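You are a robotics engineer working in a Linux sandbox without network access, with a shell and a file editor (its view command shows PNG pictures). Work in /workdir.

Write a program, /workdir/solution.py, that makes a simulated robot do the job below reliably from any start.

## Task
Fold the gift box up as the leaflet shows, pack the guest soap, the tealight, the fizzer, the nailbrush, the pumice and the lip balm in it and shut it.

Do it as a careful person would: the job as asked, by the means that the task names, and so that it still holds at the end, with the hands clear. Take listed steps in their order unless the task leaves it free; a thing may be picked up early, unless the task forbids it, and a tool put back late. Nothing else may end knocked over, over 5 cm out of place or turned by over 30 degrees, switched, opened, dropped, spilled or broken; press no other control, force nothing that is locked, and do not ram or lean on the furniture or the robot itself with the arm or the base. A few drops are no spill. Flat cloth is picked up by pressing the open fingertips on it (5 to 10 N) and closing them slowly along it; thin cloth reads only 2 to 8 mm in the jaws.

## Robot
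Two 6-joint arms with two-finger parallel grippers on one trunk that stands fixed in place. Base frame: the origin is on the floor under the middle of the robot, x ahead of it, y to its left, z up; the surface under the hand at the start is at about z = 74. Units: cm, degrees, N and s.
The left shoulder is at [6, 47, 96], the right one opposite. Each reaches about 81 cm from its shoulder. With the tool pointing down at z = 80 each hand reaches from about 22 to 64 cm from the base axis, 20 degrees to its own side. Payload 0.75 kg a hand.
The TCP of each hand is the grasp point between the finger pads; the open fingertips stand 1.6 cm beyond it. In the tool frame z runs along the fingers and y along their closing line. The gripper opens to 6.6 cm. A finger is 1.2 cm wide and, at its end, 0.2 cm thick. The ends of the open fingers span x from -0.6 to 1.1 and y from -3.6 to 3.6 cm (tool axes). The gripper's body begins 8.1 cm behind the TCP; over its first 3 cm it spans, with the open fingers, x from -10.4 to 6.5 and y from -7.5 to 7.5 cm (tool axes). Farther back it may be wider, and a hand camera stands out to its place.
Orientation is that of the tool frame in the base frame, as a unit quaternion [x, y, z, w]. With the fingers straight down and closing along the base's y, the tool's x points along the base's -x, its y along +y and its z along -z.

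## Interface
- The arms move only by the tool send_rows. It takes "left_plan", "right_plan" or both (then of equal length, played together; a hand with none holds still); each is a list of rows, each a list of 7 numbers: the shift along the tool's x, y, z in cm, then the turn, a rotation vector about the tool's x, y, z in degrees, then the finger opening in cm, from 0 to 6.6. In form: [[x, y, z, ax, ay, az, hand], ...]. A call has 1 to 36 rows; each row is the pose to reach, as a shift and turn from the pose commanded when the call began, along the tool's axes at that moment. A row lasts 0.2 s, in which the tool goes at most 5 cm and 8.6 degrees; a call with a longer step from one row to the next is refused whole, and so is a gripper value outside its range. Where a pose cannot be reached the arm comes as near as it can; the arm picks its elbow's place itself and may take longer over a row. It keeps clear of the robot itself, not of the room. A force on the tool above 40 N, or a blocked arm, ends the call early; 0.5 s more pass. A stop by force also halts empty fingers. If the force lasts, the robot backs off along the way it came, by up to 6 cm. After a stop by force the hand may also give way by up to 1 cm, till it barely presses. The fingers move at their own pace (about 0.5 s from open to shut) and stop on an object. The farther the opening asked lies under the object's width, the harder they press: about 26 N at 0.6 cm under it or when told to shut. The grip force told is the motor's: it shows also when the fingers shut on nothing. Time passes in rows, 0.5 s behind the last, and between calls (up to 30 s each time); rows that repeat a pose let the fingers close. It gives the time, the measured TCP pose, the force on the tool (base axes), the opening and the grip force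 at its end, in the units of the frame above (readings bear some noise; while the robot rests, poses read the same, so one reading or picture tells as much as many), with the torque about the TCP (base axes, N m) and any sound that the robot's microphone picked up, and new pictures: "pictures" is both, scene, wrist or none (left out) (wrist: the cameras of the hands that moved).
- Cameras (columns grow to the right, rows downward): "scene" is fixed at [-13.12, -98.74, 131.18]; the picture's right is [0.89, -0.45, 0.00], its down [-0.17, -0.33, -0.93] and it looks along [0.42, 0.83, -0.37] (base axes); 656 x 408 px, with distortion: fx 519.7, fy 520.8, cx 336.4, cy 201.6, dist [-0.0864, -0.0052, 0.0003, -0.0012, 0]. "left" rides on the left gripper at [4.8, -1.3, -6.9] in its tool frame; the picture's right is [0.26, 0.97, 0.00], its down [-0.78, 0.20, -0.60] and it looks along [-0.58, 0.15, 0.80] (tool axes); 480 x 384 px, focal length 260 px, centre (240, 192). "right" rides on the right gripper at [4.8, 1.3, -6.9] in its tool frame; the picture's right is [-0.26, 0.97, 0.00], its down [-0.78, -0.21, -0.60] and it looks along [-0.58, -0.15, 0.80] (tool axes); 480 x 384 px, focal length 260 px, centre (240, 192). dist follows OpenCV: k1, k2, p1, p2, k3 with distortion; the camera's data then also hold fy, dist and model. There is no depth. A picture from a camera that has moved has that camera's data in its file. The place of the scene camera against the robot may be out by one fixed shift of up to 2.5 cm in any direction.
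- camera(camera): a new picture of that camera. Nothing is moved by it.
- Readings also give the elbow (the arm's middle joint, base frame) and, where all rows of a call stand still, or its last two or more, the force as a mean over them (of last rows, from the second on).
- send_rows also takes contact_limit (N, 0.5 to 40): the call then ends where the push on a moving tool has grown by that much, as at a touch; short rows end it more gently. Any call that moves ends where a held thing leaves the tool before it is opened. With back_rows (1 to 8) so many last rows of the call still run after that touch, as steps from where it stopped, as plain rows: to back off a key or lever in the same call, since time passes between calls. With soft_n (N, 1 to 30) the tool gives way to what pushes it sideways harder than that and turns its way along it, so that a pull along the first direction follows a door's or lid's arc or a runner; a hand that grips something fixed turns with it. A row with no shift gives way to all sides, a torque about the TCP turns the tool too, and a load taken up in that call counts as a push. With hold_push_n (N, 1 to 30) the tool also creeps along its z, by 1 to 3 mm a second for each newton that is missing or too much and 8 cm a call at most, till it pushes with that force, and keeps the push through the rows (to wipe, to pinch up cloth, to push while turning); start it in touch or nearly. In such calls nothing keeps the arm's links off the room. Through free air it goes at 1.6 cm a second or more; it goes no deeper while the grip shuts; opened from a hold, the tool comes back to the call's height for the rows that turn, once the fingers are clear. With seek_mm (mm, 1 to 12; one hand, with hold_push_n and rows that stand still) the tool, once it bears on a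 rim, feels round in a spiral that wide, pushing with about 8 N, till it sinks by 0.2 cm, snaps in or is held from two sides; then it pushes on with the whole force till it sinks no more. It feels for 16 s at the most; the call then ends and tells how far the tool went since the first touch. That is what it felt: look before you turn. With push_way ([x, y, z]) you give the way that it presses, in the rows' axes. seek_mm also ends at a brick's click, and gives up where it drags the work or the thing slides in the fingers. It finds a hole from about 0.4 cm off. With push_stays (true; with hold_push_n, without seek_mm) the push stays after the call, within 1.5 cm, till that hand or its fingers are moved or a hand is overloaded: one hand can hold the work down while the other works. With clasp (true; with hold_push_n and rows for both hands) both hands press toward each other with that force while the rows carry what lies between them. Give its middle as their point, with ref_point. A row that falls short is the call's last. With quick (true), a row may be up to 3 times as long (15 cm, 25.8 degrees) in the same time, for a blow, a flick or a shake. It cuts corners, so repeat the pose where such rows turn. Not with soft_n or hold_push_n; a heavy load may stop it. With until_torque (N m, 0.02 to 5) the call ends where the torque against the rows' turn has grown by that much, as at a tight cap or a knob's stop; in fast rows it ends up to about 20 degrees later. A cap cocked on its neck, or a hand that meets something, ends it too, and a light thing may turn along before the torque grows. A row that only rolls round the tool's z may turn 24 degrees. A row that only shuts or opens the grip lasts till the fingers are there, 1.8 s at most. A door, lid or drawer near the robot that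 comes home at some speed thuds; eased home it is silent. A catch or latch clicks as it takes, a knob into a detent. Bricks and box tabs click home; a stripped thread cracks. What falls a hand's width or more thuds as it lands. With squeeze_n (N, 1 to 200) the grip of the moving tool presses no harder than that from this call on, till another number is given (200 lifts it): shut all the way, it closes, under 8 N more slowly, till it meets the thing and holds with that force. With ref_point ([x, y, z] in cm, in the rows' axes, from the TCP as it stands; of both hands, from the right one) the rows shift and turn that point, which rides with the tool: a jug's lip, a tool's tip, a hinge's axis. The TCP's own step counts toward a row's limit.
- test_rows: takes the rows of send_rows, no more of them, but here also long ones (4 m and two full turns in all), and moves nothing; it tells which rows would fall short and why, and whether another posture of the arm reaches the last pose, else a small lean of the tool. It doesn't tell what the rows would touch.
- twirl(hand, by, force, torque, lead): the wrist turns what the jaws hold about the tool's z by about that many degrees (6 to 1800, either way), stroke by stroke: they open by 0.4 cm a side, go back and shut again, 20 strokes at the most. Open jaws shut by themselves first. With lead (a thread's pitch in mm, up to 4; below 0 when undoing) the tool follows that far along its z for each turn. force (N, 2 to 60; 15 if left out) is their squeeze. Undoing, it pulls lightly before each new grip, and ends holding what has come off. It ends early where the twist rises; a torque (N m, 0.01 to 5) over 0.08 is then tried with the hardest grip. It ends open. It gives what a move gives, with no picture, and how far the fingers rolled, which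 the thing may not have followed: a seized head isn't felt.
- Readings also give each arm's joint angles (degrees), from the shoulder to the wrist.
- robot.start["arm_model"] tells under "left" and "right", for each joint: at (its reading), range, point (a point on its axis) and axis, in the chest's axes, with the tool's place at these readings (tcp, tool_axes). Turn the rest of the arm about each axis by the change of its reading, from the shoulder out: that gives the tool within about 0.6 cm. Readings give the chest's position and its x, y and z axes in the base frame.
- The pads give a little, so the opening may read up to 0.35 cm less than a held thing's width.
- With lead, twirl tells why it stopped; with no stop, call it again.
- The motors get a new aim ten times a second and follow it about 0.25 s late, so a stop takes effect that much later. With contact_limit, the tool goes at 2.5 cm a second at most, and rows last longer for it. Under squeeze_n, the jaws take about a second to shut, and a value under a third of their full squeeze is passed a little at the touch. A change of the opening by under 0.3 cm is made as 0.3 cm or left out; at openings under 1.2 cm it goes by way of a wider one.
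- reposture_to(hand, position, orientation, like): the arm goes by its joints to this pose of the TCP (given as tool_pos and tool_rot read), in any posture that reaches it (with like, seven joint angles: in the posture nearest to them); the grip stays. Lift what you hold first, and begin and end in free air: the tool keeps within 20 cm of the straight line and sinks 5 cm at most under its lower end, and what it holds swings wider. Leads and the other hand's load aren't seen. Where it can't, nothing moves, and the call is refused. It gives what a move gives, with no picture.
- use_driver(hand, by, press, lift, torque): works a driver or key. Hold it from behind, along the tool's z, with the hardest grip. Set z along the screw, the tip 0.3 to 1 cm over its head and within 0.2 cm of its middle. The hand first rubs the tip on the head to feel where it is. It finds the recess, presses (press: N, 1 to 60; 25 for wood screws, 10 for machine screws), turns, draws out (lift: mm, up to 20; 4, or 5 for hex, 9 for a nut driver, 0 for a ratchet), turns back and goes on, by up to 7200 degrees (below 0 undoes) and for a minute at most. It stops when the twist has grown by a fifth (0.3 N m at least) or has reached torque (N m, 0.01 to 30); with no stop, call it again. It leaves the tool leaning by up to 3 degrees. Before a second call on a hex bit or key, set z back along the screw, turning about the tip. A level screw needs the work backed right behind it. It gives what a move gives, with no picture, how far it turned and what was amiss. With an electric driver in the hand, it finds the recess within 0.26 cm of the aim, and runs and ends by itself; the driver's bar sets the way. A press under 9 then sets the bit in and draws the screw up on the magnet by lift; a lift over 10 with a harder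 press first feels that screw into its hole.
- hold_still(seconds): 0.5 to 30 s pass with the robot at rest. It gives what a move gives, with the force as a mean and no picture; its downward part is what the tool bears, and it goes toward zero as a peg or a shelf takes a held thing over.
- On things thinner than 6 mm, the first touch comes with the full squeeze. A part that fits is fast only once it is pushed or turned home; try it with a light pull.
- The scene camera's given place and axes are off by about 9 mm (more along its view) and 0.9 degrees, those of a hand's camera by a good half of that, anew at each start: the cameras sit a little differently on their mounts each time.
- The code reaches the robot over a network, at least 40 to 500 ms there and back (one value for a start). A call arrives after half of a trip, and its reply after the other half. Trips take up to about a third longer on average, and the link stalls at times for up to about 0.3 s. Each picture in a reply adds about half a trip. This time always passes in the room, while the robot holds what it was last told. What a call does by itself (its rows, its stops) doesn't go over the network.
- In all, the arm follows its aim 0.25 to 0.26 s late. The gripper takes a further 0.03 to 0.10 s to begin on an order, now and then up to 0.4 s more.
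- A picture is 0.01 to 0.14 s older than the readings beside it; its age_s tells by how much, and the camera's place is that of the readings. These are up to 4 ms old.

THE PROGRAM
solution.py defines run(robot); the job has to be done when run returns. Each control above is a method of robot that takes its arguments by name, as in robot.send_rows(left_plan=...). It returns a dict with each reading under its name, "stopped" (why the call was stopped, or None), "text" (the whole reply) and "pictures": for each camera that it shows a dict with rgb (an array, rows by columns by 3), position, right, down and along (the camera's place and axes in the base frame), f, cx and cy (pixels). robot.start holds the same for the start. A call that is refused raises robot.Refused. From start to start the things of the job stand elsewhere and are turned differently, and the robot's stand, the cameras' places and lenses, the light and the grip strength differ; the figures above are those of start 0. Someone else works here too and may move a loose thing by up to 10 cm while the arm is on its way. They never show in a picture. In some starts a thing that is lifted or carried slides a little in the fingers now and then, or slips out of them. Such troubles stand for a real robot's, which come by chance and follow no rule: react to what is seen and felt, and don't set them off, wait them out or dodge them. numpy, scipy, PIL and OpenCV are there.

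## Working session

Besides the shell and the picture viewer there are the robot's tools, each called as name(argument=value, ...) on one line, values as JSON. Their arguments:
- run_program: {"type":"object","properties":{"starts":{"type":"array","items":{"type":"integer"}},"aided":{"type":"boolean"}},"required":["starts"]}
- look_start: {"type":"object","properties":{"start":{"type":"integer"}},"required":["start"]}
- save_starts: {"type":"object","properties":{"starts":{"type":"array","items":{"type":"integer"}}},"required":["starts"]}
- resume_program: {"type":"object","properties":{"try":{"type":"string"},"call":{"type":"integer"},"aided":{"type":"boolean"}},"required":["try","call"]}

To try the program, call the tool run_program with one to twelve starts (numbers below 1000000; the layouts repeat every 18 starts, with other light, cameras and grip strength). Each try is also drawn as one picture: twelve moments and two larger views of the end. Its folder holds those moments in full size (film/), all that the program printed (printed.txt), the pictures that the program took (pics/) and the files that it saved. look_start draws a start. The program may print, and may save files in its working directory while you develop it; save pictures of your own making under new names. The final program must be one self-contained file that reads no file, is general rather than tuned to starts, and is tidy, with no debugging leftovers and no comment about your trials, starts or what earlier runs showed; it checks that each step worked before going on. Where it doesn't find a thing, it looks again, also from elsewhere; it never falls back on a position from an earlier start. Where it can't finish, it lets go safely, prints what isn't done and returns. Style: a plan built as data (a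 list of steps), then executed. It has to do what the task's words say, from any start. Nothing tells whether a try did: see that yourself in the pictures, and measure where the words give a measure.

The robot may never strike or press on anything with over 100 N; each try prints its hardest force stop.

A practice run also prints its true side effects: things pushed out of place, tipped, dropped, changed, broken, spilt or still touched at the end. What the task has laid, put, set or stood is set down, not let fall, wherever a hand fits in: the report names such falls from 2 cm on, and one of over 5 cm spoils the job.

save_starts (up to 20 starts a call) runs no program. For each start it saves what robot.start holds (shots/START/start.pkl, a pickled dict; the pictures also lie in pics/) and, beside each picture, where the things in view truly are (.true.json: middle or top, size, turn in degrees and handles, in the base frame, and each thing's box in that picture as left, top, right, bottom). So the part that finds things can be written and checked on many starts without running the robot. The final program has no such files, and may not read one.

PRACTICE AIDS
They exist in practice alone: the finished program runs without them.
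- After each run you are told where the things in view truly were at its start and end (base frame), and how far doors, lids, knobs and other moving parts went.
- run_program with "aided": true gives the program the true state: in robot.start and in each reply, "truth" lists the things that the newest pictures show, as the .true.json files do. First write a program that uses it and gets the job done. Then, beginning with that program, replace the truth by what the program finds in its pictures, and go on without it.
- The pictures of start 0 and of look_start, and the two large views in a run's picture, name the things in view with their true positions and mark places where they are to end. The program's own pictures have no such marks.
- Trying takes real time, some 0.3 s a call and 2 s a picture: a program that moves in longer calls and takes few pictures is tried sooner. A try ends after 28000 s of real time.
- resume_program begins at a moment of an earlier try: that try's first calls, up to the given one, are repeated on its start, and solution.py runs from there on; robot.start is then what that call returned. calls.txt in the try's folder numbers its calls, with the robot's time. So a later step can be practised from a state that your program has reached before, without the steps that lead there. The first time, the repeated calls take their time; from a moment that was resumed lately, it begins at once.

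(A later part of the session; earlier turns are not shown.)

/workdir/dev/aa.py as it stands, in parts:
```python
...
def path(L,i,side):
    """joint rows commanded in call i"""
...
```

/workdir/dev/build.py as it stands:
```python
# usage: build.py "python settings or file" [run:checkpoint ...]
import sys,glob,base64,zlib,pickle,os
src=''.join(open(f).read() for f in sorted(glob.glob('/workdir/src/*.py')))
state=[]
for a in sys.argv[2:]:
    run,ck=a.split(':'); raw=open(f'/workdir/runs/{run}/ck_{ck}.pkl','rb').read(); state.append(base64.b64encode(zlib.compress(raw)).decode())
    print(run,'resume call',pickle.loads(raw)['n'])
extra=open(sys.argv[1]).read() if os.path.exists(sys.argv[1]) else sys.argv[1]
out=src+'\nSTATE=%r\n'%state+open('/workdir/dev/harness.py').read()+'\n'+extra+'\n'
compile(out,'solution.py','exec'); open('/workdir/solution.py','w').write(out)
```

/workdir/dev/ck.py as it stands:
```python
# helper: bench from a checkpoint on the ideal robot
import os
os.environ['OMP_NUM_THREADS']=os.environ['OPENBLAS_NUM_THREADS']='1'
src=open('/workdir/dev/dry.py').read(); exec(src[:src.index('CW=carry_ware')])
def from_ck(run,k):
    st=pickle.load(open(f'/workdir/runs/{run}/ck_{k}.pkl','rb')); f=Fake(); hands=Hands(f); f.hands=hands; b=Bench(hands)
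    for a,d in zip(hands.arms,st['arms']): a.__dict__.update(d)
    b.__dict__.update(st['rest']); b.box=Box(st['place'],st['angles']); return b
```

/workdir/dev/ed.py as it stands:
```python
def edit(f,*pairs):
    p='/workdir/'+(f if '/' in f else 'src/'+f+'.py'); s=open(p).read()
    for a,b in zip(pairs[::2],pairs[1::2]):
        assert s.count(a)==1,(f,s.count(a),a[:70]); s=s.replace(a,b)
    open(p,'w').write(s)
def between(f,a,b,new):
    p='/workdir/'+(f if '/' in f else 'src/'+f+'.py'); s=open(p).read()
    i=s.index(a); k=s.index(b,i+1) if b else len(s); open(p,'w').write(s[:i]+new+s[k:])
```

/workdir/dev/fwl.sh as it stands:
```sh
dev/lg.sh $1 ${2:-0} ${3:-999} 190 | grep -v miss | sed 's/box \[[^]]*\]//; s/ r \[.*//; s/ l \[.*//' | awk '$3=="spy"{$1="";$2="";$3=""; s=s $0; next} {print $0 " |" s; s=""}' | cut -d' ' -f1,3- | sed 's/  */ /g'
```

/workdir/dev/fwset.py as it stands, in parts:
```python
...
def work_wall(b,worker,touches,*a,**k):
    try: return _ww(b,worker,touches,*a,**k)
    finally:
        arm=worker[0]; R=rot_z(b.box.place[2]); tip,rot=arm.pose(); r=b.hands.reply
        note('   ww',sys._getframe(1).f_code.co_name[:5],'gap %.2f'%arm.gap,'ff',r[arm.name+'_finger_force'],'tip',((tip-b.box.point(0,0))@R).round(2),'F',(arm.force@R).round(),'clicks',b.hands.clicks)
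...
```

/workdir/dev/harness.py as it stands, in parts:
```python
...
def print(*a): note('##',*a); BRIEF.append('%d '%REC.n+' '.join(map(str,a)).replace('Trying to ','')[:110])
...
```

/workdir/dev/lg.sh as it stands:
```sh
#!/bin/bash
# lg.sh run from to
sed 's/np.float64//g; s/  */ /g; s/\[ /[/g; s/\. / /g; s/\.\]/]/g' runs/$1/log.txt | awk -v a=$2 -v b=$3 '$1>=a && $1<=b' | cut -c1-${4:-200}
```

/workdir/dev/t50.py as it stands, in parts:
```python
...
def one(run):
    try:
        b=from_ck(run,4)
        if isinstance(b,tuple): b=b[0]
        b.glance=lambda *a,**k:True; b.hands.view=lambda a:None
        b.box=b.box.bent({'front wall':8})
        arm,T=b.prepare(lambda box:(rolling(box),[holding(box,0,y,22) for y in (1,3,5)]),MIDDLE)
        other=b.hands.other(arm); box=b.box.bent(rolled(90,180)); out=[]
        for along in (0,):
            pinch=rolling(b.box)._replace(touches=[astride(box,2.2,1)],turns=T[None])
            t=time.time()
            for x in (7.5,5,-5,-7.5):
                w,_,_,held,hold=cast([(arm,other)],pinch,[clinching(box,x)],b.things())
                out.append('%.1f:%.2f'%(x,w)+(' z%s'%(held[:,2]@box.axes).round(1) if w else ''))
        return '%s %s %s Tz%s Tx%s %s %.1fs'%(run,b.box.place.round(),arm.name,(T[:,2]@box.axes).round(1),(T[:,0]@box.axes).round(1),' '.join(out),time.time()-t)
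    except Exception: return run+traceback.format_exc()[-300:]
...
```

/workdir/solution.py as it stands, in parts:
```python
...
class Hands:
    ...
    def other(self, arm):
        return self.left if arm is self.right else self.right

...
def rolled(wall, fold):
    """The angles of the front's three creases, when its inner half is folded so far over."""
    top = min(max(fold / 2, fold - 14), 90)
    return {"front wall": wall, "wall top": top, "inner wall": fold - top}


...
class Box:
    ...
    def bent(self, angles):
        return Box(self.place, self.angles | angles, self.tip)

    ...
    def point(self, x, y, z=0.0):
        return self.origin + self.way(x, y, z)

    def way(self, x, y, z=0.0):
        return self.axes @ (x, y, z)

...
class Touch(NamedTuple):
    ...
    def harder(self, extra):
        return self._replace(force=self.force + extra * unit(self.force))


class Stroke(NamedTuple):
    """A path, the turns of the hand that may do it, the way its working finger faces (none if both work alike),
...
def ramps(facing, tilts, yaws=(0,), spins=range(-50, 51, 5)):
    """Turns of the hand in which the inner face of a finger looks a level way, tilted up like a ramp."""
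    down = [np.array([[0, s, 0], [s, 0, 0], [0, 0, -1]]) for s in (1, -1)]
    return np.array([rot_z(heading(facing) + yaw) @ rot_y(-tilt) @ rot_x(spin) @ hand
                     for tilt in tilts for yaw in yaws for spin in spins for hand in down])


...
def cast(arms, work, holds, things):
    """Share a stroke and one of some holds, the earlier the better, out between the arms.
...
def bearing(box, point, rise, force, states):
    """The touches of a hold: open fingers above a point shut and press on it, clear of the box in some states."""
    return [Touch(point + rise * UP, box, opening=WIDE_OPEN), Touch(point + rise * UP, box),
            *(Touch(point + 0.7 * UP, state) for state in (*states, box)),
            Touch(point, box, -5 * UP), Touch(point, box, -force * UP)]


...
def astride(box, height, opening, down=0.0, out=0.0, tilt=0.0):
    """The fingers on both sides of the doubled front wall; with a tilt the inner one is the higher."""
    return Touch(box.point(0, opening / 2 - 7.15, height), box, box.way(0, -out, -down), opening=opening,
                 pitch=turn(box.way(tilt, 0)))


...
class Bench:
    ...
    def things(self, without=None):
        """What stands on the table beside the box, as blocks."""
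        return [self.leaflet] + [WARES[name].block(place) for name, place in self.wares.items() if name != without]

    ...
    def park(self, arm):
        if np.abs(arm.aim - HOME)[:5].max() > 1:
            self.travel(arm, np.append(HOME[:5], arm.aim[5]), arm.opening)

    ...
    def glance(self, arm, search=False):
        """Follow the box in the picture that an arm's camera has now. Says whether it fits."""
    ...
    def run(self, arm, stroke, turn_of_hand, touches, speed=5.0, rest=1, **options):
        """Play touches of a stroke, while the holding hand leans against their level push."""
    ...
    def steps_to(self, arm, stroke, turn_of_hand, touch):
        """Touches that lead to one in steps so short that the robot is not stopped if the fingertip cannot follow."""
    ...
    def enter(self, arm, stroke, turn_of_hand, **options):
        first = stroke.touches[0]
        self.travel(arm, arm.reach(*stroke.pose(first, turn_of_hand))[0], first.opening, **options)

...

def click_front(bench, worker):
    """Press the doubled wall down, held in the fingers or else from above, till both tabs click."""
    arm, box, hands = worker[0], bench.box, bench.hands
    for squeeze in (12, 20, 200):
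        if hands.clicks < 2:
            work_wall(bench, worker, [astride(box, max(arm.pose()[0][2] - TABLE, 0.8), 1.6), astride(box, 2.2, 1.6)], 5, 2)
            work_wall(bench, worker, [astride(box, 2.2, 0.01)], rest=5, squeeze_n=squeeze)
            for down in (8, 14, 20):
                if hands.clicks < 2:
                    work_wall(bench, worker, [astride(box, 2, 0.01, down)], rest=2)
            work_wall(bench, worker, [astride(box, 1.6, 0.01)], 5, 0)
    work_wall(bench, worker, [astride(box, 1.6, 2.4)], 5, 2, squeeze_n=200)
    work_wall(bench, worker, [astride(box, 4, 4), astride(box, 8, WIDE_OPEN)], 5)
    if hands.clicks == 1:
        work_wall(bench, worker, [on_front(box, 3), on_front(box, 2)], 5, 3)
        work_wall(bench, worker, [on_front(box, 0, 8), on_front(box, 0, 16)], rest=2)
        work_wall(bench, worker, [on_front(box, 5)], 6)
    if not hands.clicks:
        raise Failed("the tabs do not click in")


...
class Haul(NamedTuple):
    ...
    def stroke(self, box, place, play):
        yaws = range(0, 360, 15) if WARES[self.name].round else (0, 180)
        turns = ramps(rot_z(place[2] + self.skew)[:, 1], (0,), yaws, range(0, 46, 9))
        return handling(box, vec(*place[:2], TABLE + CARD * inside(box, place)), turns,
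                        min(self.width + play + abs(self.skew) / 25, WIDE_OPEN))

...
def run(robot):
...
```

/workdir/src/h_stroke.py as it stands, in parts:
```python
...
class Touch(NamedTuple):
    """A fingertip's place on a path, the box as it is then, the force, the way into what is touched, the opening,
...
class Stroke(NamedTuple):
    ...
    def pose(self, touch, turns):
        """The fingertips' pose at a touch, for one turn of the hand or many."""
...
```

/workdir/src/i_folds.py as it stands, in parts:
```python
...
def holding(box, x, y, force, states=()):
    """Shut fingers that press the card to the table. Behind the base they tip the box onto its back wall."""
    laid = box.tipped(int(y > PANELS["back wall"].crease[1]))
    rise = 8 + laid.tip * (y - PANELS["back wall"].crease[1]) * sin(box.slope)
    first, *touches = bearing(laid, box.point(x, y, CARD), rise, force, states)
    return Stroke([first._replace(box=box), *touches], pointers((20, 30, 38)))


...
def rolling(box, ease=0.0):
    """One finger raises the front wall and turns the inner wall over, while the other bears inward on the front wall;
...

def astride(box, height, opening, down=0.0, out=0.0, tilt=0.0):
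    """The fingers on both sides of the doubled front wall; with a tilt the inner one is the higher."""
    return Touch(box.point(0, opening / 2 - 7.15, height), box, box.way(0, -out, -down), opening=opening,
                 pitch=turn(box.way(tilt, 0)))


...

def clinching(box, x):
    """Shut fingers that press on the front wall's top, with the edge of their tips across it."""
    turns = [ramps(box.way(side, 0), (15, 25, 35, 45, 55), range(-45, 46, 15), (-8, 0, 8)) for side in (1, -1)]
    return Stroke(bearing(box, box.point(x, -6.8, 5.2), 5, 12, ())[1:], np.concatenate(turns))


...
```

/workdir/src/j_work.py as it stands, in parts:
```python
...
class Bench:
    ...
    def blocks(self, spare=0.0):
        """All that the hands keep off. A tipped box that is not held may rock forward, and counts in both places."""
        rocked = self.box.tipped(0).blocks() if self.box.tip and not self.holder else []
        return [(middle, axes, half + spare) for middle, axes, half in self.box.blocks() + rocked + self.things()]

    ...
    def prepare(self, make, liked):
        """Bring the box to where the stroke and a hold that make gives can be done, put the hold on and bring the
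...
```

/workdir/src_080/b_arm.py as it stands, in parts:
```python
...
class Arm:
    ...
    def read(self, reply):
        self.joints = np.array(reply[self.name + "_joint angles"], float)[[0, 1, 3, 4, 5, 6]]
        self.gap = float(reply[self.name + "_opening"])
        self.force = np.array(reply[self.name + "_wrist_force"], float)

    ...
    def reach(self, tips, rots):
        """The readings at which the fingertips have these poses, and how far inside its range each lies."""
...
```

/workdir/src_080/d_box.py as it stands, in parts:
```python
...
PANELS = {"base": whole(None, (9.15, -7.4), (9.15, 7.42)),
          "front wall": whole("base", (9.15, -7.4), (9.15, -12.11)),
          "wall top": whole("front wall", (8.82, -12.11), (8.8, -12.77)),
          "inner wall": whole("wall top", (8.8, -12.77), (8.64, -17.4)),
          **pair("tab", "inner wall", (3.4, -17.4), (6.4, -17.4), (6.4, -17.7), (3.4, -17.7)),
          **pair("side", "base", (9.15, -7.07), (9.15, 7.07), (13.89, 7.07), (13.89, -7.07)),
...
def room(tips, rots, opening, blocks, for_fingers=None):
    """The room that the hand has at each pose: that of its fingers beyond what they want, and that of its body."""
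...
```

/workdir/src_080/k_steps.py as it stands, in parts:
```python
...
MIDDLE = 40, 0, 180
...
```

```bash
cd /workdir && sed -n 60,175p src/b_arm.py
```

```text
        return self.pose(self.aim)

    def mount(self, calibration=None):
        """The camera's place and axes, from the fingertips."""
        c = self.calibration if calibration is None else calibration
        s = self.sign
        axes = np.array([[-0.2565 * s, -0.775, -0.5775], [0.9665, -0.2058 * s, -0.1531 * s], [0, -0.5975, 0.8019]])
        return vec(4.8, 1.3 * s, -6.9) - TIP + c[11:14], turn(c[14:17]) @ axes

    def camera(self, q, calibration=None):
        tip, rot = self.pose(q, calibration)
        place, axes = self.mount(calibration)
        return tip + rot @ place, rot @ axes

    def reach(self, tips, rots):
        """The readings at which the fingertips have these poses, and how far inside its range each lies."""
        c = self.calibration
        tilt = turn((c[9], c[10], 0))
        rots = tilt.T @ np.asarray(rots)
        wrist = (np.asarray(tips) - self.shoulder - c[6:9]) @ tilt - rots @ (TIP + WRIST_TO_TCP * UP)
        upper = np.linalg.norm(UPPER_ARM)
        crank = np.arctan2(UPPER_ARM[0], UPPER_ARM[2])
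        stretch = (np.sum(wrist ** 2, -1) - upper ** 2 - FOREARM ** 2) / (2 * upper * FOREARM)
        bend = np.arccos(np.clip(stretch, -1, 1))
        azimuth = np.arctan2(wrist[..., 1], wrist[..., 0])
        rise = (np.arctan2(np.hypot(wrist[..., 0], wrist[..., 1]), wrist[..., 2])
                - np.arctan2(FOREARM * np.sin(bend), upper + FOREARM * np.cos(bend)))
        ca, sa, cp, sp = np.cos(azimuth), np.sin(azimuth), np.cos(rise + bend), np.sin(rise + bend)
        fore = np.stack([np.stack([ca * cp, sa * cp, -sp], -1), np.stack([-sa, ca, 0 * ca], -1),
                         np.stack([ca * sp, sa * sp, cp], -1)], -2)
        m = fore @ rots
        q = np.degrees(np.stack([self.sign * azimuth, rise - crank, bend + crank,
                                 self.sign * np.arctan2(m[..., 1, 2], m[..., 0, 2]),
                                 np.arccos(np.clip(m[..., 2, 2], -1, 1)),
                                 self.sign * np.arctan2(m[..., 2, 1], -m[..., 2, 0])], -1)) - c[:6]
        margin = np.minimum(q - JOINT_RANGE[:, 0], JOINT_RANGE[:, 1] - q).min(-1)
        return q, margin - 100 * np.maximum(stretch - 1, 0)

    def sag(self, q):
        """How far the weight of the arm turns each joint past its command."""
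        _, rot, elbow, wrist = self.nominal(q)
        base = rot_z(self.sign * q[0])
        fore = base @ rot_y(q[1] + q[2])
        hand = 9 * rot[:, 2]

        def moment(axis, lever):
            return lever[0] * axis[1] - lever[1] * axis[0]

        beyond_elbow = 1.3 * (wrist - elbow) + 0.9 * hand
        return JOINT_SAG * vec(0, moment(base[:, 1], 2.1 * (elbow - self.shoulder) + beyond_elbow) / 100,
                               moment(base[:, 1], beyond_elbow) / 50,
                               self.sign * moment(fore[:, 2], hand) / 9,
                               moment((fore @ rot_z(self.sign * q[3]))[:, 1], hand) / 9, 0)

    def pressing(self, tip, rot, force):
        """The pose to aim at so that the soft arm bears on what it touches here with this force."""
        q = self.reach(tip, rot)[0]
        return self.pose(q + self.give(q) @ force)

    def give(self, q):
        """How far each joint yields to a newton along each axis at the fingertips."""
        levers = np.array([self.pose(q + step)[0] for step in 0.01 * np.eye(6)]) - self.pose(q)[0]
        return JOINT_GIVE[:, None] * levers / np.radians(0.01) / 100

    def softness(self):
        """How far the fingertips now yield to a newton along each axis."""
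        return np.column_stack([self.pose(self.joints + step)[0] - self.pose()[0] for step in self.give(self.joints).T])

    def order(self, q):
        """Aim at these readings: the command makes up for sag and for friction the way each joint turns."""
        if not self.steady:
            self.drag = np.clip(self.drag + (q - self.aim) / (0.3 * JOINT_FRICTION), -1, 1)
        self.aim = q
        self.command = self.nominal(q - self.sag(q) + JOINT_FRICTION * self.drag)[:2]
        return self.command
```

```bash
cd /workdir && python - <<'E'
import sys; sys.path.insert(0,'dev')
from ed import *
edit('i_folds','''def clinching(box, x):
    """Shut fingers that press on the front wall's top, with the edge of their tips across it."""
    turns = [ramps(box.way(side, 0), (15, 25, 35, 45, 55), range(-45, 46, 15), (-8, 0, 8)) for side in (1, -1)]
    return Stroke(bearing(box, box.point(x, -6.8, 5.2), 5, 12, ())[1:], np.concatenate(turns))
''','''def clinching(box):
    """Shut fingers that press on the near end of the front wall's top, with the edge of their tips across it."""
    end = -np.sign(box.way(1, 0)[0])
    return Stroke(bearing(box, box.point(7.3 * end, -6.8, 5.2), 5, 12, ()),
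                  ramps(box.way(-end, 0), (-25, -35, -45, -55), range(-45, 46, 15), (-8, 0, 8)))
''')
edit('k_steps','''def click_front(bench, worker):
''','''def clinch_front(bench, worker):
    """While the fingers pinch the doubled wall, the hand that held the base comes and presses on the wall's top."""
    (arm, stroke, turn_of_hand), (other, hold, held) = worker, bench.holder
    box = bench.box.bent(rolled(90, 170) | {"inner wall": 90})
    pinch = stroke._replace(touches=[astride(box, 2, 0.01)], turns=turn_of_hand[None])
    *_, turned, press = cast([(arm, other)], pinch, [clinching(box)], bench.things())
    if press is None:
        return
    work_wall(bench, worker, [astride(box, 1.6, 1.6), astride(box, 2, 1.6)], 5, 2)
    work_wall(bench, worker, pinch.touches, rest=5, squeeze_n=12)
    other.steady, arm.steady, bench.holder, bench.box = False, True, (arm, pinch, turn_of_hand), box
    bench.run(other, hold, held, [hold.touches[-2], hold.touches[-3], hold.touches[1]], 8, 0)
    bench.enter(other, press, turned, picture=True)
    bench.glance(other)
    _, above, near, *_, touch = (press := clinching(bench.box)).touches
    bench.run(other, press, turned, [above, above, near], 6, 2)
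    for extra in (0, 8, 16):
        for part in bench.steps_to(other, press, turned, touch.harder(extra)) if bench.hands.clicks < 2 else ():
            bench.run(other, press, turned, [part], 3, 2)
    bench.run(other, press, turned, [near, above], 5)
    bench.park(other)
    arm.steady, bench.holder = False, None


def click_front(bench, worker):
''','''            work_wall(bench, worker, [astride(box, 1.6, 0.01)], 5, 0)
''','''            work_wall(bench, worker, [astride(box, 1.6, 0.01)], 5, 0)
    if not hands.clicks:
        clinch_front(bench, worker)
''')
E
sed -i 's/for x in (7.5,5,-5,-7.5):/for x in (7.5,):/; s/clinching(box,x)/clinching(box)/; s/astride(box,2.2,1)/astride(box,2,0.01)/' dev/t50.py; timeout 500 python dev/t50.py; cat dev/fwset.py | head -3; tail -c 1500 runs/085_start157/solution.py | head -40
```

```text
063_start33 [ 40.   3. 180.] left Tz[ 0.  0. -1.] Tx[1. 0. 0.] 7.5:0.00 0.0s
063_start41 [ 40.   0. 180.] left Tz[-0.1 -0.  -1. ] Tx[ 1.   0.  -0.1] 7.5:0.00 0.0s
063_start48 [40. -3. -2.] right Tz[ 0.  0. -1.] Tx[-1. -0.  0.] 7.5:0.00 0.0s
063_start57 [ 40.  -0. 180.] left Tz[-0.1 -0.  -1. ] Tx[ 1.   0.  -0.1] 7.5:0.00 0.0s
065_start74 [ 38.  -3. 171.] left Tz[-0.2 -0.  -1. ] Tx[ 1.   0.  -0.2] 7.5:0.00 0.0s
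065_start77 [ 41.   0. 180.] left Tz[-0.1 -0.  -1. ] Tx[ 1.   0.  -0.1] 7.5:0.00 0.0s
065_start80 [ 40.   0. 181.] left Tz[-0.1 -0.  -1. ] Tx[ 1.   0.  -0.1] 7.5:0.00 0.0s
065_start83 [ 45.  -1. 173.] left Tz[-0.2 -0.  -1. ] Tx[ 1.   0.  -0.2] 7.5:0.00 0.0s
067_start86 [ 40.   3. 176.] left Tz[-0.1 -0.  -1. ] Tx[ 1.   0.  -0.1] 7.5:0.00 0.0s
067_start89 [40. -6. 10.] right Tz[ 0.1 -0.  -1. ] Tx[-1.   0.  -0.1] 7.5:0.00 0.0s
067_start92 [ 38.  -3. 171.] left Tz[-0.2 -0.  -1. ] Tx[ 1.   0.  -0.2] 7.5:0.00 0.0s
067_start95 [ 40.   1. 181.] left Tz[-0.1 -0.  -1. ] Tx[ 1.   0.  -0.1] 7.5:0.00 0.0s
082_start133 [ 42.   0. 180.] left Tz[-0.1 -0.  -1. ] Tx[ 1.   0.  -0.1] 7.5:0.00 0.0s
082_start157 [ 41.   1. 177.] left Tz[-0.1 -0.  -1. ] Tx[ 1.   0.  -0.1] 7.5:0.00 0.0s
_ww=work_wall
def work_wall(b,worker,touches,*a,**k):
    try: return _ww(b,worker,touches,*a,**k)
checkpoint(b,str(k),k); note('== step',k,plan[k].what)
            if not attempt(b,plan[k],TRIES): break
        else: k+=1; checkpoint(b,str(k),k)
        attempt(b,Step('clear',finish),1)
    except Exception: print(traceback.format_exc()[-700:]); BRIEF.append(LOG[-1][-400:])
    finally:
        BRIEF.append('reached step %d, call %d, t %.0f, real %.0f'%(k,REC.n,REC.t,time.time()-t0)); save(b)
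TRIES=9

_ww=work_wall
def work_wall(b,worker,touches,*a,**k):
    try: return _ww(b,worker,touches,*a,**k)
    finally:
        arm=worker[0]; R=rot_z(b.box.place[2]); tip,rot=arm.pose(); r=b.hands.reply
        note('   ww',sys._getframe(1).f_code.co_name[:5],'gap %.2f'%arm.gap,'ff',r[arm.name+'_finger_force'],'tip',((tip-b.box.point(0,0))@R).round(2),'F',(arm.force@R).round(),'clicks',b.hands.clicks)
import sys
_begin=begin
def begin(robot):
    b,st=_begin(robot)
    for a in b.hands.arms: a.read(robot.start); a.take_up(); a.opening=a.gap; a.steady=False
    b.holder=None; b.depth=dict.fromkeys(b.hands.arms,0.0)
    note('ck',b.box.place,{ab(k):round(v) for k,v in b.box.angles.items() if v},b.doubts)
    b.box=Box(vec(41.3,1.8,180)+OFF,{"front wall":52,"wall top":30,"inner wall":70,"left side":89.5,"right side":90,"left front ear":87,"right front ear":88,"left back ear":-39,"right back ear":-43})
    b.doubts|={k:3.0 for k,v in b.box.angles.items() if v}
    try: b.look("front wall","inner wall")
    except Failed as e: note('LOOK',e)
    return b,st
UNTIL=5; TRIES=2; SPY=(4,)
```

```bash
cd /workdir && sed -i 's/(-25, -35, -45, -55), range/(25, 35, 45, 55), range/' src/i_folds.py && timeout 500 python dev/t50.py
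```

```text
063_start33 [ 40.   3. 180.] left Tz[ 0.  0. -1.] Tx[1. 0. 0.] 7.5:0.43 z[-0.5 -0.5 -0.7] 0.0s
063_start41 [ 40.   0. 180.] left Tz[-0.1 -0.  -1. ] Tx[ 1.   0.  -0.1] 7.5:0.22 z[-0.6 -0.5 -0.6] 0.0s
063_start48 [40. -3. -2.] right Tz[ 0.  0. -1.] Tx[-1. -0.  0.] 7.5:0.38 z[ 0.5 -0.5 -0.7] 0.0s
063_start57 [ 40.  -0. 180.] left Tz[-0.1 -0.  -1. ] Tx[ 1.   0.  -0.1] 7.5:0.29 z[-0.6 -0.5 -0.6] 0.0s
065_start74 [ 38.  -3. 171.] left Tz[-0.2 -0.  -1. ] Tx[ 1.   0.  -0.2] 7.5:0.03 z[-0.5 -0.7 -0.6] 0.0s
065_start77 [ 41.   0. 180.] left Tz[-0.1 -0.  -1. ] Tx[ 1.   0.  -0.1] 7.5:0.24 z[-0.6 -0.5 -0.6] 0.0s
065_start80 [ 40.   0. 181.] left Tz[-0.1 -0.  -1. ] Tx[ 1.   0.  -0.1] 7.5:0.17 z[-0.5 -0.5 -0.7] 0.0s
065_start83 [ 45.  -1. 173.] left Tz[-0.2 -0.  -1. ] Tx[ 1.   0.  -0.2] 7.5:0.11 z[-0.8 -0.3 -0.6] 0.0s
067_start86 [ 40.   3. 176.] left Tz[-0.1 -0.  -1. ] Tx[ 1.   0.  -0.1] 7.5:0.21 z[-0.6 -0.4 -0.7] 0.0s
067_start89 [40. -6. 10.] right Tz[ 0.1 -0.  -1. ] Tx[-1.   0.  -0.1] 7.5:0.22 z[ 0.6 -0.4 -0.7] 0.0s
067_start92 [ 38.  -3. 171.] left Tz[-0.2 -0.  -1. ] Tx[ 1.   0.  -0.2] 7.5:0.03 z[-0.5 -0.7 -0.6] 0.0s
067_start95 [ 40.   1. 181.] left Tz[-0.1 -0.  -1. ] Tx[ 1.   0.  -0.1] 7.5:0.19 z[-0.6 -0.5 -0.6] 0.0s
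082_start133 [ 42.   0. 180.] left Tz[-0.1 -0.  -1. ] Tx[ 1.   0.  -0.1] 7.5:0.24 z[-0.7 -0.3 -0.6] 0.0s
082_start157 [ 41.   1. 177.] left Tz[-0.1 -0.  -1. ] Tx[ 1.   0.  -0.1] 7.5:0.23 z[-0.6 -0.5 -0.6] 0.0s
```

```bash
cd /workdir && python - <<'E'
import sys; sys.path.insert(0,'dev')
from ed import *
edit('i_folds','''def astride(box, height, opening, down=0.0, out=0.0, tilt=0.0):''','''def astride(box, height, opening, down=0.0, out=0.0, tilt=0.0, x=0.0):''',
'return Touch(box.point(0, opening / 2 - 7.15, height)','return Touch(box.point(x, opening / 2 - 7.15, height)',
'''def clinching(box):
    """Shut fingers that press on the near end of the front wall's top, with the edge of their tips across it."""
    end = -np.sign(box.way(1, 0)[0])
''','''def clinching(box, end):
    """Shut fingers that press on one end of the front wall's top, with the edge of their tips across it."""
''')
edit('k_steps','''    box = bench.box.bent(rolled(90, 170) | {"inner wall": 90})
    pinch = stroke._replace(touches=[astride(box, 2, 0.01)], turns=turn_of_hand[None])
    *_, turned, press = cast([(arm, other)], pinch, [clinching(box)], bench.things())
''','''    box, near_end = bench.box.bent(rolled(90, 180)), -np.sign(bench.box.way(1, 0)[0])
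    loose, firm = (astride(box, 2, opening, x=-2.5 * near_end) for opening in (1.6, 0.01))
    pinch = stroke._replace(touches=[firm], turns=turn_of_hand[None])
    *_, turned, press = cast([(arm, other)], pinch, [clinching(box, near_end)], bench.things())
''','''[astride(box, 1.6, 1.6), astride(box, 2, 1.6)], 5, 2)
    work_wall(bench, worker, pinch.touches, rest=5''','''[astride(box, 1.6, 1.6), loose], 5, 2)
    work_wall(bench, worker, [firm], rest=5''','clinching(bench.box)','clinching(bench.box, near_end)')
E
sed -i 's/clinching(box)/clinching(box,-np.sign(box.way(1,0)[0]))/; s/astride(box,2,0.01)/astride(box,2,0.01,x=2.5*np.sign(box.way(1,0)[0]))/' dev/t50.py; timeout 500 python dev/t50.py | cut -d' ' -f1,10-
cat dev/fwset.py dev/res157.py > /tmp/set.py; echo 'UNTIL=5; TRIES=1; SPY=(4,)' >> /tmp/set.py; python dev/build.py /tmp/set.py 082_start157:4
```

```text
063_start33 0.  0. -1.] Tx[1. 0. 0.] 7.5:0.00 0.0s
063_start41 -0.  -1. ] Tx[ 1.   0.  -0.1] 7.5:0.00 0.0s
063_start48 -1.] Tx[-1. -0.  0.] 7.5:0.00 0.0s
063_start57  -1. ] Tx[ 1.   0.  -0.1] 7.5:0.00 0.0s
065_start74  -1. ] Tx[ 1.   0.  -0.2] 7.5:0.37 z[-0.4 -0.4 -0.8] 0.0s
065_start77 -0.  -1. ] Tx[ 1.   0.  -0.1] 7.5:0.60 z[-0.5 -0.3 -0.8] 0.0s
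065_start80 -0.  -1. ] Tx[ 1.   0.  -0.1] 7.5:0.00 0.0s
065_start83  -1. ] Tx[ 1.   0.  -0.2] 7.5:0.00 0.0s
067_start86 -0.  -1. ] Tx[ 1.   0.  -0.1] 7.5:0.00 0.0s
067_start89 -1. ] Tx[-1.   0.  -0.1] 7.5:0.00 0.0s
067_start92  -1. ] Tx[ 1.   0.  -0.2] 7.5:0.35 z[-0.5 -0.7 -0.6] 0.0s
067_start95 -0.  -1. ] Tx[ 1.   0.  -0.1] 7.5:0.64 z[-0.5 -0.3 -0.8] 0.0s
082_start133 -0.  -1. ] Tx[ 1.   0.  -0.1] 7.5:0.00 0.0s
082_start157 -0.  -1. ] Tx[ 1.   0.  -0.1] 7.5:0.00 0.0s
082_start157 resume call 140
```

resume_program(try="081_start157", call=186, aided=true)

```text
start 157: the program ran to its end; ended at 519 s after 50 calls; force stops 0; side effects: none; picture: runs/088_start157/film.png
truly, at the start (base frame, cm): gift box middle [47.9, 3.4, 74.1], turned 160.0 degrees; guest soap middle [40.4, 25.6, 74.9], turned -45.0 degrees; gift box inside top [47.8, 3.2, 74.3], turned 160.0 degrees; tealight middle [42.7, 32.4, 74.8], turned 81.0 degrees; fizzer middle [59.2, 23.1, 74.9], turned 1.0 degrees; nailbrush middle [66.3, -44.6, 74.9], turned 17.0 degrees; pumice middle [68.4, -20.2, 74.9], turned 47.0 degrees; lip balm middle [66.2, -36.1, 74.9], turned 142.0 degrees; gift box right lid wing middle [31.4, -11.2, 74.1], turned to 0.0 degrees (shut 90.0, open 0.0); gift box lid middle [41.3, -14.5, 74.1], turned to -0.0 degrees (shut 90.0, open 0.0); gift box right back ear middle [33.7, -1.8, 74.1], turned to 0.0 degrees (shut 90.0, open 0.0); gift box lid flap middle [38.3, -22.8, 74.1], turned to 0.0 degrees (shut 90.0, open 0.0); gift box back wall middle [44.5, -5.8, 74.1], turned to -0.0 degrees (shut 90.0, open 0.0); gift box right side middle [37.1, 7.3, 74.1], turned to 0.0 degrees (shut 90.0, open 0.0); gift box left lid wing middle [51.1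, -18.4, 74.1], turned to 0.0 degrees (shut 90.0, open 0.0); gift box right front ear middle [40.5, 16.7, 74.1], turned to -0.0 degrees (shut 90.0, open 0.0)
truly, at the end (base frame, cm): gift box middle [42.3, 0.9, 74.2], turned 179.0 degrees; gift box inside top [42.3, 0.8, 74.3], turned 179.0 degrees; tealight middle [42.7, 32.4, 74.8], turned 81.0 degrees; fizzer middle [59.2, 23.1, 74.9], turned 1.0 degrees; nailbrush middle [66.3, -44.6, 74.9], turned 17.0 degrees; pumice middle [68.4, -20.2, 74.9], turned 47.0 degrees; lip balm middle [66.2, -36.1, 74.9], turned 142.0 degrees; gift box inner wall middle [42.5, 11.4, 80.7], turned to 32.1 degrees (shut 90.0, open 0.0); gift box lid flap middle [41.8, -26.9, 74.2], turned to 0.0 degrees (shut 90.0, open 0.0); gift box wall top middle [42.5, 11.4, 78.1], turned to 9.7 degrees (shut 90.0, open 0.0); gift box lid middle [41.9, -18.1, 74.2], turned to -0.0 degrees (shut 90.0, open 0.0); gift box right lid wing middle [31.5, -18.2, 74.2], turned to 0.0 degrees (shut 90.0, open 0.0); gift box left lid wing middle [52.4, -18.6, 74.2], turned to 0.1 degrees (shut 90.0, open 0.0); gift box front wall middle [42.4, 9.8, 76.0], turned to 51.6 degrees (shut 90.0, open 0.0); gift box right front ear middle [36.2, 8.2, 76.5], turned to 88.2 degrees (shut 90.0, open 0.0); gift box left front ear middle [48.8, 8.1, 76.6], turned to 85.5 degrees (shut 90.0, open 0.0)
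truly, parts that move: gift box right lid wing turns from 90 (shut) to 0 (open) degrees: 0 at the start, 0 to 0 on the way, 0 at the end; gift box lid turns from 90 (shut) to 0 (open) degrees: -0 at the start, -0 to -0 on the way, -0 at the end; gift box right back ear turns from 90 (shut) to 0 (open) degrees: 0 at the start, -43.6 to 0 on the way, -43.6 at the end; gift box lid flap turns from 90 (shut) to 0 (open) degrees: 0 at the start, 0 to 0 on the way, 0 at the end; gift box back wall turns from 90 (shut) to 0 (open) degrees: -0 at the start, -0 to -0 on the way, 0 at the end; gift box right side turns from 90 (shut) to 0 (open) degrees: 0 at the start, 0 to 90.1 on the way, 90.1 at the end; gift box left lid wing turns from 90 (shut) to 0 (open) degrees: 0 at the start, 0 to 0.1 on the way, 0.1 at the end; gift box right front ear turns from 90 (shut) to 0 (open) degrees: -0 at the start, -0 to 91.1 on the way, 88.2 at the end
186 roll the front wall over and lock it: the tabs do not click in.
reached step 4, call 190, t 518, real 229
```

```bash
cd /workdir; dev/fwl.sh 088_start157 | cut -c1-170 | head -60; sed -n 135,190p runs/081_start157/calls.txt | cut -c1-110 | head -5; head -3 runs/085_start157/calls.txt | cut -c1-200; ls runs/085_start157/pics | head -3; ls runs/086_start157/pics | head -3
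```

```text
140 ck [40.69 1.07 177.5 ] {'RS': 92, 'LS': 89, 'RFE': 89, 'LFE': 80, 'RBE': -43, 'LBE': -35} {'base': 0.0, 'front wall': 0.0, 'wall top': 0.0, 'inner wall': 0.0, 'right 
142 glance l* #0 [(0.57)] FW=46~2 WT=24~3 IW=65~3 LFE=90~2 err [-0 0.2 0.1] | FW=52 IW=32 LBE=-39 LS=89 RBE=-44 RFE=88 RS=90 BAD FW 46/52 IW 65/32 |
142 == step 4 roll the front wall over and lock it |
145 glance r #1 [(0.63)] err [-0.2 0.2 1.3] | BAD WT 24/14 IW 65/32 | WT=14 FW=51 LFE=86
150 glance l #2 [(0.75)] FW=44~2 err [-0 0.6 -0.5] | BAD FW 44/51 WT 23/14 IW 63/32 | 
150 prepared left q [29 22 112 61 37 -16] hold [41 50 87 60 34 129] |
151 ww roll_ gap 6.60 ff 0.3 tip [-0.08 -5.57 5.13] F [8 -9 4] clicks 0 | FW=71 LS=88 RFE=89
152 ww roll_ gap 5.25 ff 0.7 tip [0.09 -6.66 5.01] F [-1 -1 -7] clicks 0 | FW=63 RFE=88
153 ww roll_ gap 4.97 ff 0.1 tip [-0.06 -6.21 4.22] F [9 -8 3] clicks 0 | FW=65
154 ww roll_ gap 4.08 ff 1.2 tip [0.21 -5.82 3.46] F [7 -11 2] clicks 0 | FW=77 RFE=89
155 ww roll_ gap 4.08 ff 1.0 tip [0.27 -5.78 3.45] F [8 -10 2] clicks 0 | FW=78
156 ww roll_ gap 4.10 ff 1.5 tip [0.51 -5.36 2.56] F [8 -13 3] clicks 0 | FW=85
157 ww roll_ gap 4.10 ff 1.4 tip [0.55 -5.32 2.46] F [8 -14 4] clicks 0 | FW=86
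158 ww roll_ gap 3.67 ff 1.4 tip [0.52 -5.45 1.36] F [-2 -2 6] clicks 0 | 
159 ww roll_ gap 3.38 ff 0.0 tip [0.53 -5.57 0.58] F [-2 1 15] clicks 0 | FW=84 IW=37 WT=19
160 ww roll_ gap 2.62 ff 3.8 tip [0.56 -5.89 0.6 ] F [-7 6 -0] clicks 0 | 
161 ww roll_ gap 2.52 ff 10.0 tip [0.6 -5.99 0.55] F [-9 9 -1] clicks 0 | FW=83 IW=42 WT=15
162 ww roll_ gap 2.48 ff 11.3 tip [0.58 -6.2 0.6 ] F [-8 9 -2] clicks 0 | FW=81 IW=46 WT=13
163 ww pinch gap 2.23 ff 10.6 tip [0.6 -6.53 0.64] F [-4 7 1] clicks 0 | FW=78 WT=12
164 ww pinch gap 1.55 ff 11.3 tip [0.43 -7.04 1.13] F [13 -12 10] clicks 0 | FW=77 IW=39 WT=8
165 ww pinch gap 1.32 ff 10.5 tip [0.31 -7.1 1.32] F [13 -12 12] clicks 0 | FW=78 IW=36 WT=7
166 ww pinch gap 1.15 ff 11.2 tip [-0.15 -7.54 1.37] F [11 -12 11] clicks 0 | FW=71 IW=34 WT=13
167 ww click gap 1.57 ff 0.5 tip [-0.12 -7.51 1.9 ] F [-1 -1 -7] clicks 0 | FW=70 IW=35 WT=16
168 ww click gap 0.28 ff 13.4 tip [0.03 -7.03 2.09] F [-5 3 -8] clicks 0 | FW=86 IW=22 LFE=89 WT=-4
169 ww click gap 0.30 ff 13.3 tip [0.02 -7.01 2.09] F [4 -4 11] clicks 0 | FW=85 IW=23
170 ww click gap 0.30 ff 13.5 tip [-0.03 -7.02 2.05] F [-2 2 21] clicks 0 | FW=84 IW=24
171 ww click gap 0.35 ff 13.0 tip [0.01 -7.1 2 ] F [7 -9 24] clicks 0 | WT=-2
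172 ww click gap 0.33 ff 13.1 tip [0.01 -7.1 2 ] F [3 -5 1] clicks 0 | WT=-3
173 ww click gap 1.65 ff 0.7 tip [-0.04 -7.05 2.14] F [-4 4 -6] clicks 0 | FW=75 IW=31 WT=11
174 ww click gap 0.23 ff 24.1 tip [-0.01 -6.94 2.32] F [1 -1 -1] clicks 0 | FW=87 IW=22 WT=-6
175 ww click gap 0.20 ff 23.9 tip [-0.03 -6.92 2.23] F [-5 3 16] clicks 0 | FW=88 RFE=90 WT=-8
176 ww click gap 0.20 ff 23.7 tip [-0.03 -6.92 2.23] F [3 -4 21] clicks 0 | 
177 ww click gap 0.20 ff 23.9 tip [-0.03 -6.92 2.23] F [4 -5 25] clicks 0 | 
178 ww click gap 0.20 ff 23.9 tip [-0.02 -6.93 2.28] F [9 -8 -0] clicks 0 | 
179 ww click gap 1.62 ff 0.6 tip [-0.07 -6.89 2.32] F [-4 4 -4] clicks 0 | FW=78 IW=31 RFE=89 WT=9
180 ww click gap 0.20 ff 25.1 tip [-0.07 -6.93 2.37] F [-5 5 -1] clicks 0 | FW=88 IW=22 RFE=90 WT=-9
181 ww click gap 0.20 ff 24.6 tip [-0.11 -6.93 2.38] F [-3 2 14] clicks 0 | 
182 ww click gap 0.20 ff 24.9 tip [-0.11 -6.88 2.38] F [-3 3 22] clicks 0 | 
183 ww click gap 0.20 ff 25.4 tip [-0.1 -6.89 2.42] F [7 -6 24] clicks 0 | 
184 ww click gap 0.20 ff 24.9 tip [-0.07 -6.88 2.37] F [2 -3 -0] clicks 0 | WT=-10
185 ww click gap 2.42 ff 0.7 tip [-0.26 -6.76 2.3 ] F [-8 6 -2] clicks 0 | FW=74 IW=31 LFE=88 RFE=89 WT=9
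186 ww click gap 6.60 ff 0.2 tip [0.23 -7.08 8.09] F [1 0 -5] clicks 0 | FW=52 IW=32 LFE=86 RFE=88 WT=10
186 ## Trying to roll the front wall over and lock it: the tabs do not click in. |
135 299.5 s send_rows
136 301.9 s send_rows
137 303.6 s send_rows
138 305.9 s send_rows
139 307.9 s send_rows
1 1.0 s reposture_to
2 1.8 s reposture_to
3 6.7 s send_rows
310_left.json
310_left.png
311_left.json
192_scene.json
192_scene.png
193_left.json
```

```bash
cd /workdir && head -2 runs/085_start157/log.txt | cut -c1-60; sed -n 304,311p runs/085_start157/calls.txt; sed -n 304,311p runs/081_start157/calls.txt; python - <<'E'
import sys; sys.path.insert(0,'dev')
from ed import *
edit('k_steps','''    pinch = stroke._replace(touches=[firm], turns=turn_of_hand[None])
''','''    pinch = stroke._replace(touches=[firm._replace(opening=1)], turns=turn_of_hand[None])
''')
E
sed -i 's/astride(box,2,0.01,x=2.5\*np.sign(box.way(1,0)\[0\]))/astride(box,2,0.01,x=2.5*np.sign(box.way(1,0)[0]))._replace(opening=1)/' dev/t50.py; timeout 500 python dev/t50.py | sed 's/Tz.*7.5:/ /'; python dev/build.py /tmp/set.py 082_start157:4
```

```text
140 552 ck [ 40.69   1.07 177.5 ] {'RS': 92, 'LS': 89, 'RFE'
142 556 glance l* #0 [np.float64(0.86)]  err [0.  0.2 0.4] |
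304 629.3 s send_rows
305 630.6 s send_rows
306 633.0 s send_rows
307 635.7 s send_rows
308 639.2 s send_rows
309 641.4 s send_rows
310 644.2 s send_rows
311 646.7 s send_rows
304 636.5 s send_rows
305 638.0 s send_rows
306 639.4 s send_rows
307 640.8 s send_rows
308 642.0 s send_rows
309 643.7 s send_rows
310 646.1 s send_rows
311 648.7 s send_rows
063_start33 [ 40.   3. 180.] left  0.67 z[-0.4 -0.4 -0.8] 0.0s
063_start41 [ 40.   0. 180.] left  0.00 0.0s
063_start48 [40. -3. -2.] right  0.00 0.0s
063_start57 [ 40.  -0. 180.] left  0.00 0.0s
065_start74 [ 38.  -3. 171.] left  0.37 z[-0.4 -0.4 -0.8] 0.0s
065_start77 [ 41.   0. 180.] left  0.63 z[-0.5 -0.3 -0.8] 0.0s
065_start80 [ 40.   0. 181.] left  0.00 0.0s
065_start83 [ 45.  -1. 173.] left  0.00 0.0s
067_start86 [ 40.   3. 176.] left  0.00 0.0s
067_start89 [40. -6. 10.] right  0.49 z[ 0.3 -0.5 -0.8] 0.0s
067_start92 [ 38.  -3. 171.] left  0.35 z[-0.5 -0.7 -0.6] 0.0s
067_start95 [ 40.   1. 181.] left  0.66 z[-0.5 -0.3 -0.8] 0.0s
082_start133 [ 42.   0. 180.] left  0.00 0.0s
082_start157 [ 41.   1. 177.] left  0.00 0.0s
082_start157 resume call 140
```

```bash
cd /workdir && awk '$2>545 && $2<560' runs/085_start157/calls.txt; awk '$2>545 && $2<560' runs/081_start157/calls.txt; ls runs/085_start157/pics | head -4; cat > dev/t51.py <<'E'
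exec(open('/workdir/dev/ck.py').read())
b=from_ck('082_start157',4); b.glance=lambda *a,**k:True; b.hands.view=lambda a:None
b.box=b.box.bent({'front wall':8})
arm,T=b.prepare(lambda box:(rolling(box),[holding(box,0,y,22) for y in (1,3,5)]),MIDDLE)
box=b.box.bent(rolled(90,180)); st=rolling(b.box)
for x in (0,-1,-2,-2.5,2.5):
  for op in (0.01,1,1.6):
    t=astride(box,2,op,x=x); p=st.pose(t,T[None])
    print(x,op,arm.reach(*p)[1],room(*p,op,box.blocks()+b.things(),box.blocks(st.panels)+b.things()))
E
python dev/t51.py
```

```text
257 545.9 s send_rows
258 546.7 s reposture_to
259 548.9 s send_rows
260 549.6 s reposture_to
261 552.2 s send_rows
262 553.1 s reposture_to
263 555.5 s send_rows
264 558.1 s send_rows
265 559.0 s reposture_to
257 545.9 s send_rows
258 546.7 s reposture_to
259 548.9 s send_rows
260 549.6 s reposture_to
261 552.2 s send_rows
262 554.5 s send_rows
263 557.0 s send_rows
310_left.json
310_left.png
311_left.json
311_left.png
0 0.01 [22.79] (array([1.65]), array([3.31]))
0 1 [22.79] (array([1.67]), array([3.31]))
0 1.6 [22.79] (array([1.74]), array([3.31]))
-1 0.01 [21.53] (array([1.14]), array([3.31]))
-1 1 [21.53] (array([1.1]), array([3.31]))
-1 1.6 [21.53] (array([1.06]), array([3.31]))
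-2 0.01 [20.22] (array([0.24]), array([3.31]))
-2 1 [20.22] (array([0.25]), array([3.31]))
-2 1.6 [20.22] (array([0.07]), array([3.31]))
-2.5 0.01 [19.53] (array([-0.1]), array([3.31]))
-2.5 1 [19.53] (array([0.14]), array([3.31]))
-2.5 1.6 [19.53] (array([-0.06]), array([3.31]))
2.5 0.01 [25.67] (array([-0.16]), array([3.31]))
2.5 1 [25.67] (array([0.22]), array([3.31]))
2.5 1.6 [25.67] (array([0.5]), array([3.31]))
```

```bash
cd /workdir && python - <<'E'
import sys; sys.path.insert(0,'dev')
from ed import *
edit('k_steps','''touches=[firm._replace(opening=1)], turns=turn_of_hand[None])
''','''touches=[firm], turns=turn_of_hand[None], panels=tuple(PANELS))
''')
E
sed -i 's/turns=T\[None\])/turns=T[None],panels=tuple(PANELS))/' dev/t50.py; timeout 500 python dev/t50.py | sed 's/Tz.*7.5:/ /' | tr '\n' '|'; python dev/build.py /tmp/set.py 082_start157:4
```

```text
063_start33 [ 40.   3. 180.] left  0.67 z[-0.4 -0.4 -0.8] 0.0s|063_start41 [ 40.   0. 180.] left  0.63 z[-0.5 -0.3 -0.8] 0.0s|063_start48 [40. -3. -2.] right  0.69 z[ 0.5 -0.3 -0.8] 0.0s|063_start57 [ 40.  -0. 180.] left  0.59 z[-0.5 -0.3 -0.8] 0.0s|065_start74 [ 38.  -3. 171.] left  0.37 z[-0.4 -0.4 -0.8] 0.0s|065_start77 [ 41.   0. 180.] left  0.63 z[-0.5 -0.3 -0.8] 0.0s|065_start80 [ 40.   0. 181.] left  0.66 z[-0.5 -0.3 -0.8] 0.0s|065_start83 [ 45.  -1. 173.] left  0.36 z[-0.4 -0.4 -0.8] 0.0s|067_start86 [ 40.   3. 176.] left  0.62 z[-0.4 -0.4 -0.8] 0.0s|067_start89 [40. -6. 10.] right  0.49 z[ 0.3 -0.5 -0.8] 0.0s|067_start92 [ 38.  -3. 171.] left  0.35 z[-0.5 -0.7 -0.6] 0.0s|067_start95 [ 40.   1. 181.] left  0.66 z[-0.5 -0.3 -0.8] 0.0s|082_start133 [ 42.   0. 180.] left  0.62 z[-0.5 -0.3 -0.8] 0.0s|082_start157 [ 41.   1. 177.] left  0.67 z[-0.5 -0.3 -0.8] 0.0s|082_start157 resume call 140
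```

resume_program(try="081_start157", call=261, aided=true)

```text
start 157: the program ran to its end; ended at 654 s after 53 calls; force stops 0; side effects: none; picture: runs/089_start157/film.png
truly, at the start (base frame, cm): gift box middle [47.9, 3.4, 74.1], turned 160.0 degrees; guest soap middle [40.4, 25.6, 74.9], turned -45.0 degrees; gift box inside top [47.8, 3.2, 74.3], turned 160.0 degrees; tealight middle [42.7, 32.4, 74.8], turned 81.0 degrees; fizzer middle [59.2, 23.1, 74.9], turned 1.0 degrees; nailbrush middle [66.3, -44.6, 74.9], turned 17.0 degrees; pumice middle [68.4, -20.2, 74.9], turned 47.0 degrees; lip balm middle [66.2, -36.1, 74.9], turned 142.0 degrees; gift box right lid wing middle [31.4, -11.2, 74.1], turned to 0.0 degrees (shut 90.0, open 0.0); gift box lid middle [41.3, -14.5, 74.1], turned to -0.0 degrees (shut 90.0, open 0.0); gift box right back ear middle [33.7, -1.8, 74.1], turned to 0.0 degrees (shut 90.0, open 0.0); gift box lid flap middle [38.3, -22.8, 74.1], turned to 0.0 degrees (shut 90.0, open 0.0); gift box back wall middle [44.5, -5.8, 74.1], turned to -0.0 degrees (shut 90.0, open 0.0); gift box right side middle [37.1, 7.3, 74.1], turned to 0.0 degrees (shut 90.0, open 0.0); gift box left lid wing middle [51.1, -18.4, 74.1], turned to 0.0 degrees (shut 90.0, open 0.0); gift box right front ear middle [40.5, 16.7, 74.1], turned to -0.0 degrees (shut 90.0, open 0.0)
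truly, at the end (base frame, cm): gift box middle [41.9, 2.0, 74.2], turned 180.0 degrees; guest soap middle [40.5, 25.5, 74.9], turned -44.0 degrees; gift box inside top [41.9, 1.8, 74.3], turned 180.0 degrees; tealight middle [42.7, 32.4, 74.8], turned 81.0 degrees; fizzer middle [59.2, 23.1, 74.9], turned 1.0 degrees; nailbrush middle [66.3, -44.6, 74.9], turned 17.0 degrees; pumice middle [68.4, -20.2, 74.9], turned 47.0 degrees; lip balm middle [66.2, -36.1, 74.9], turned 142.0 degrees; gift box lid flap middle [41.6, -25.8, 74.2], turned to 0.0 degrees (shut 90.0, open 0.0); gift box wall top middle [41.9, 12.3, 78.2], turned to 29.6 degrees (shut 90.0, open 0.0); gift box inner wall middle [41.9, 10.2, 79.3], turned to 77.7 degrees (shut 90.0, open 0.0); gift box lid middle [41.7, -17.0, 74.1], turned to 0.0 degrees (shut 90.0, open 0.0); gift box front wall middle [41.9, 10.8, 76.0], turned to 52.3 degrees (shut 90.0, open 0.0); gift box right lid wing middle [31.2, -17.3, 74.2], turned to 0.0 degrees (shut 90.0, open 0.0); gift box left lid wing middle [52.2, -17.4, 74.2], turned to 0.0 degrees (shut 90.0, open 0.0); gift box right front ear middle [35.7, 9.2, 76.4], turned to 88.2 degrees (shut 90.0, open 0.0)
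truly, parts that move: gift box right lid wing turns from 90 (shut) to 0 (open) degrees: 0 at the start, 0 to 0 on the way, 0 at the end; gift box lid turns from 90 (shut) to 0 (open) degrees: -0 at the start, -0 to -0 on the way, 0 at the end; gift box right back ear turns from 90 (shut) to 0 (open) degrees: 0 at the start, -43.6 to 0 on the way, -43.5 at the end; gift box lid flap turns from 90 (shut) to 0 (open) degrees: 0 at the start, 0 to 0 on the way, 0 at the end; gift box back wall turns from 90 (shut) to 0 (open) degrees: -0 at the start, -0 to 0.2 on the way, -0 at the end; gift box right side turns from 90 (shut) to 0 (open) degrees: 0 at the start, 0 to 91.1 on the way, 91.1 at the end; gift box left lid wing turns from 90 (shut) to 0 (open) degrees: 0 at the start, 0 to 0.1 on the way, 0 at the end; gift box right front ear turns from 90 (shut) to 0 (open) degrees: -0 at the start, -0 to 89.4 on the way, 88.2 at the end
188 roll the front wall over and lock it: a hand fell short of its path.
reached step 4, call 193, t 654, real 239
```

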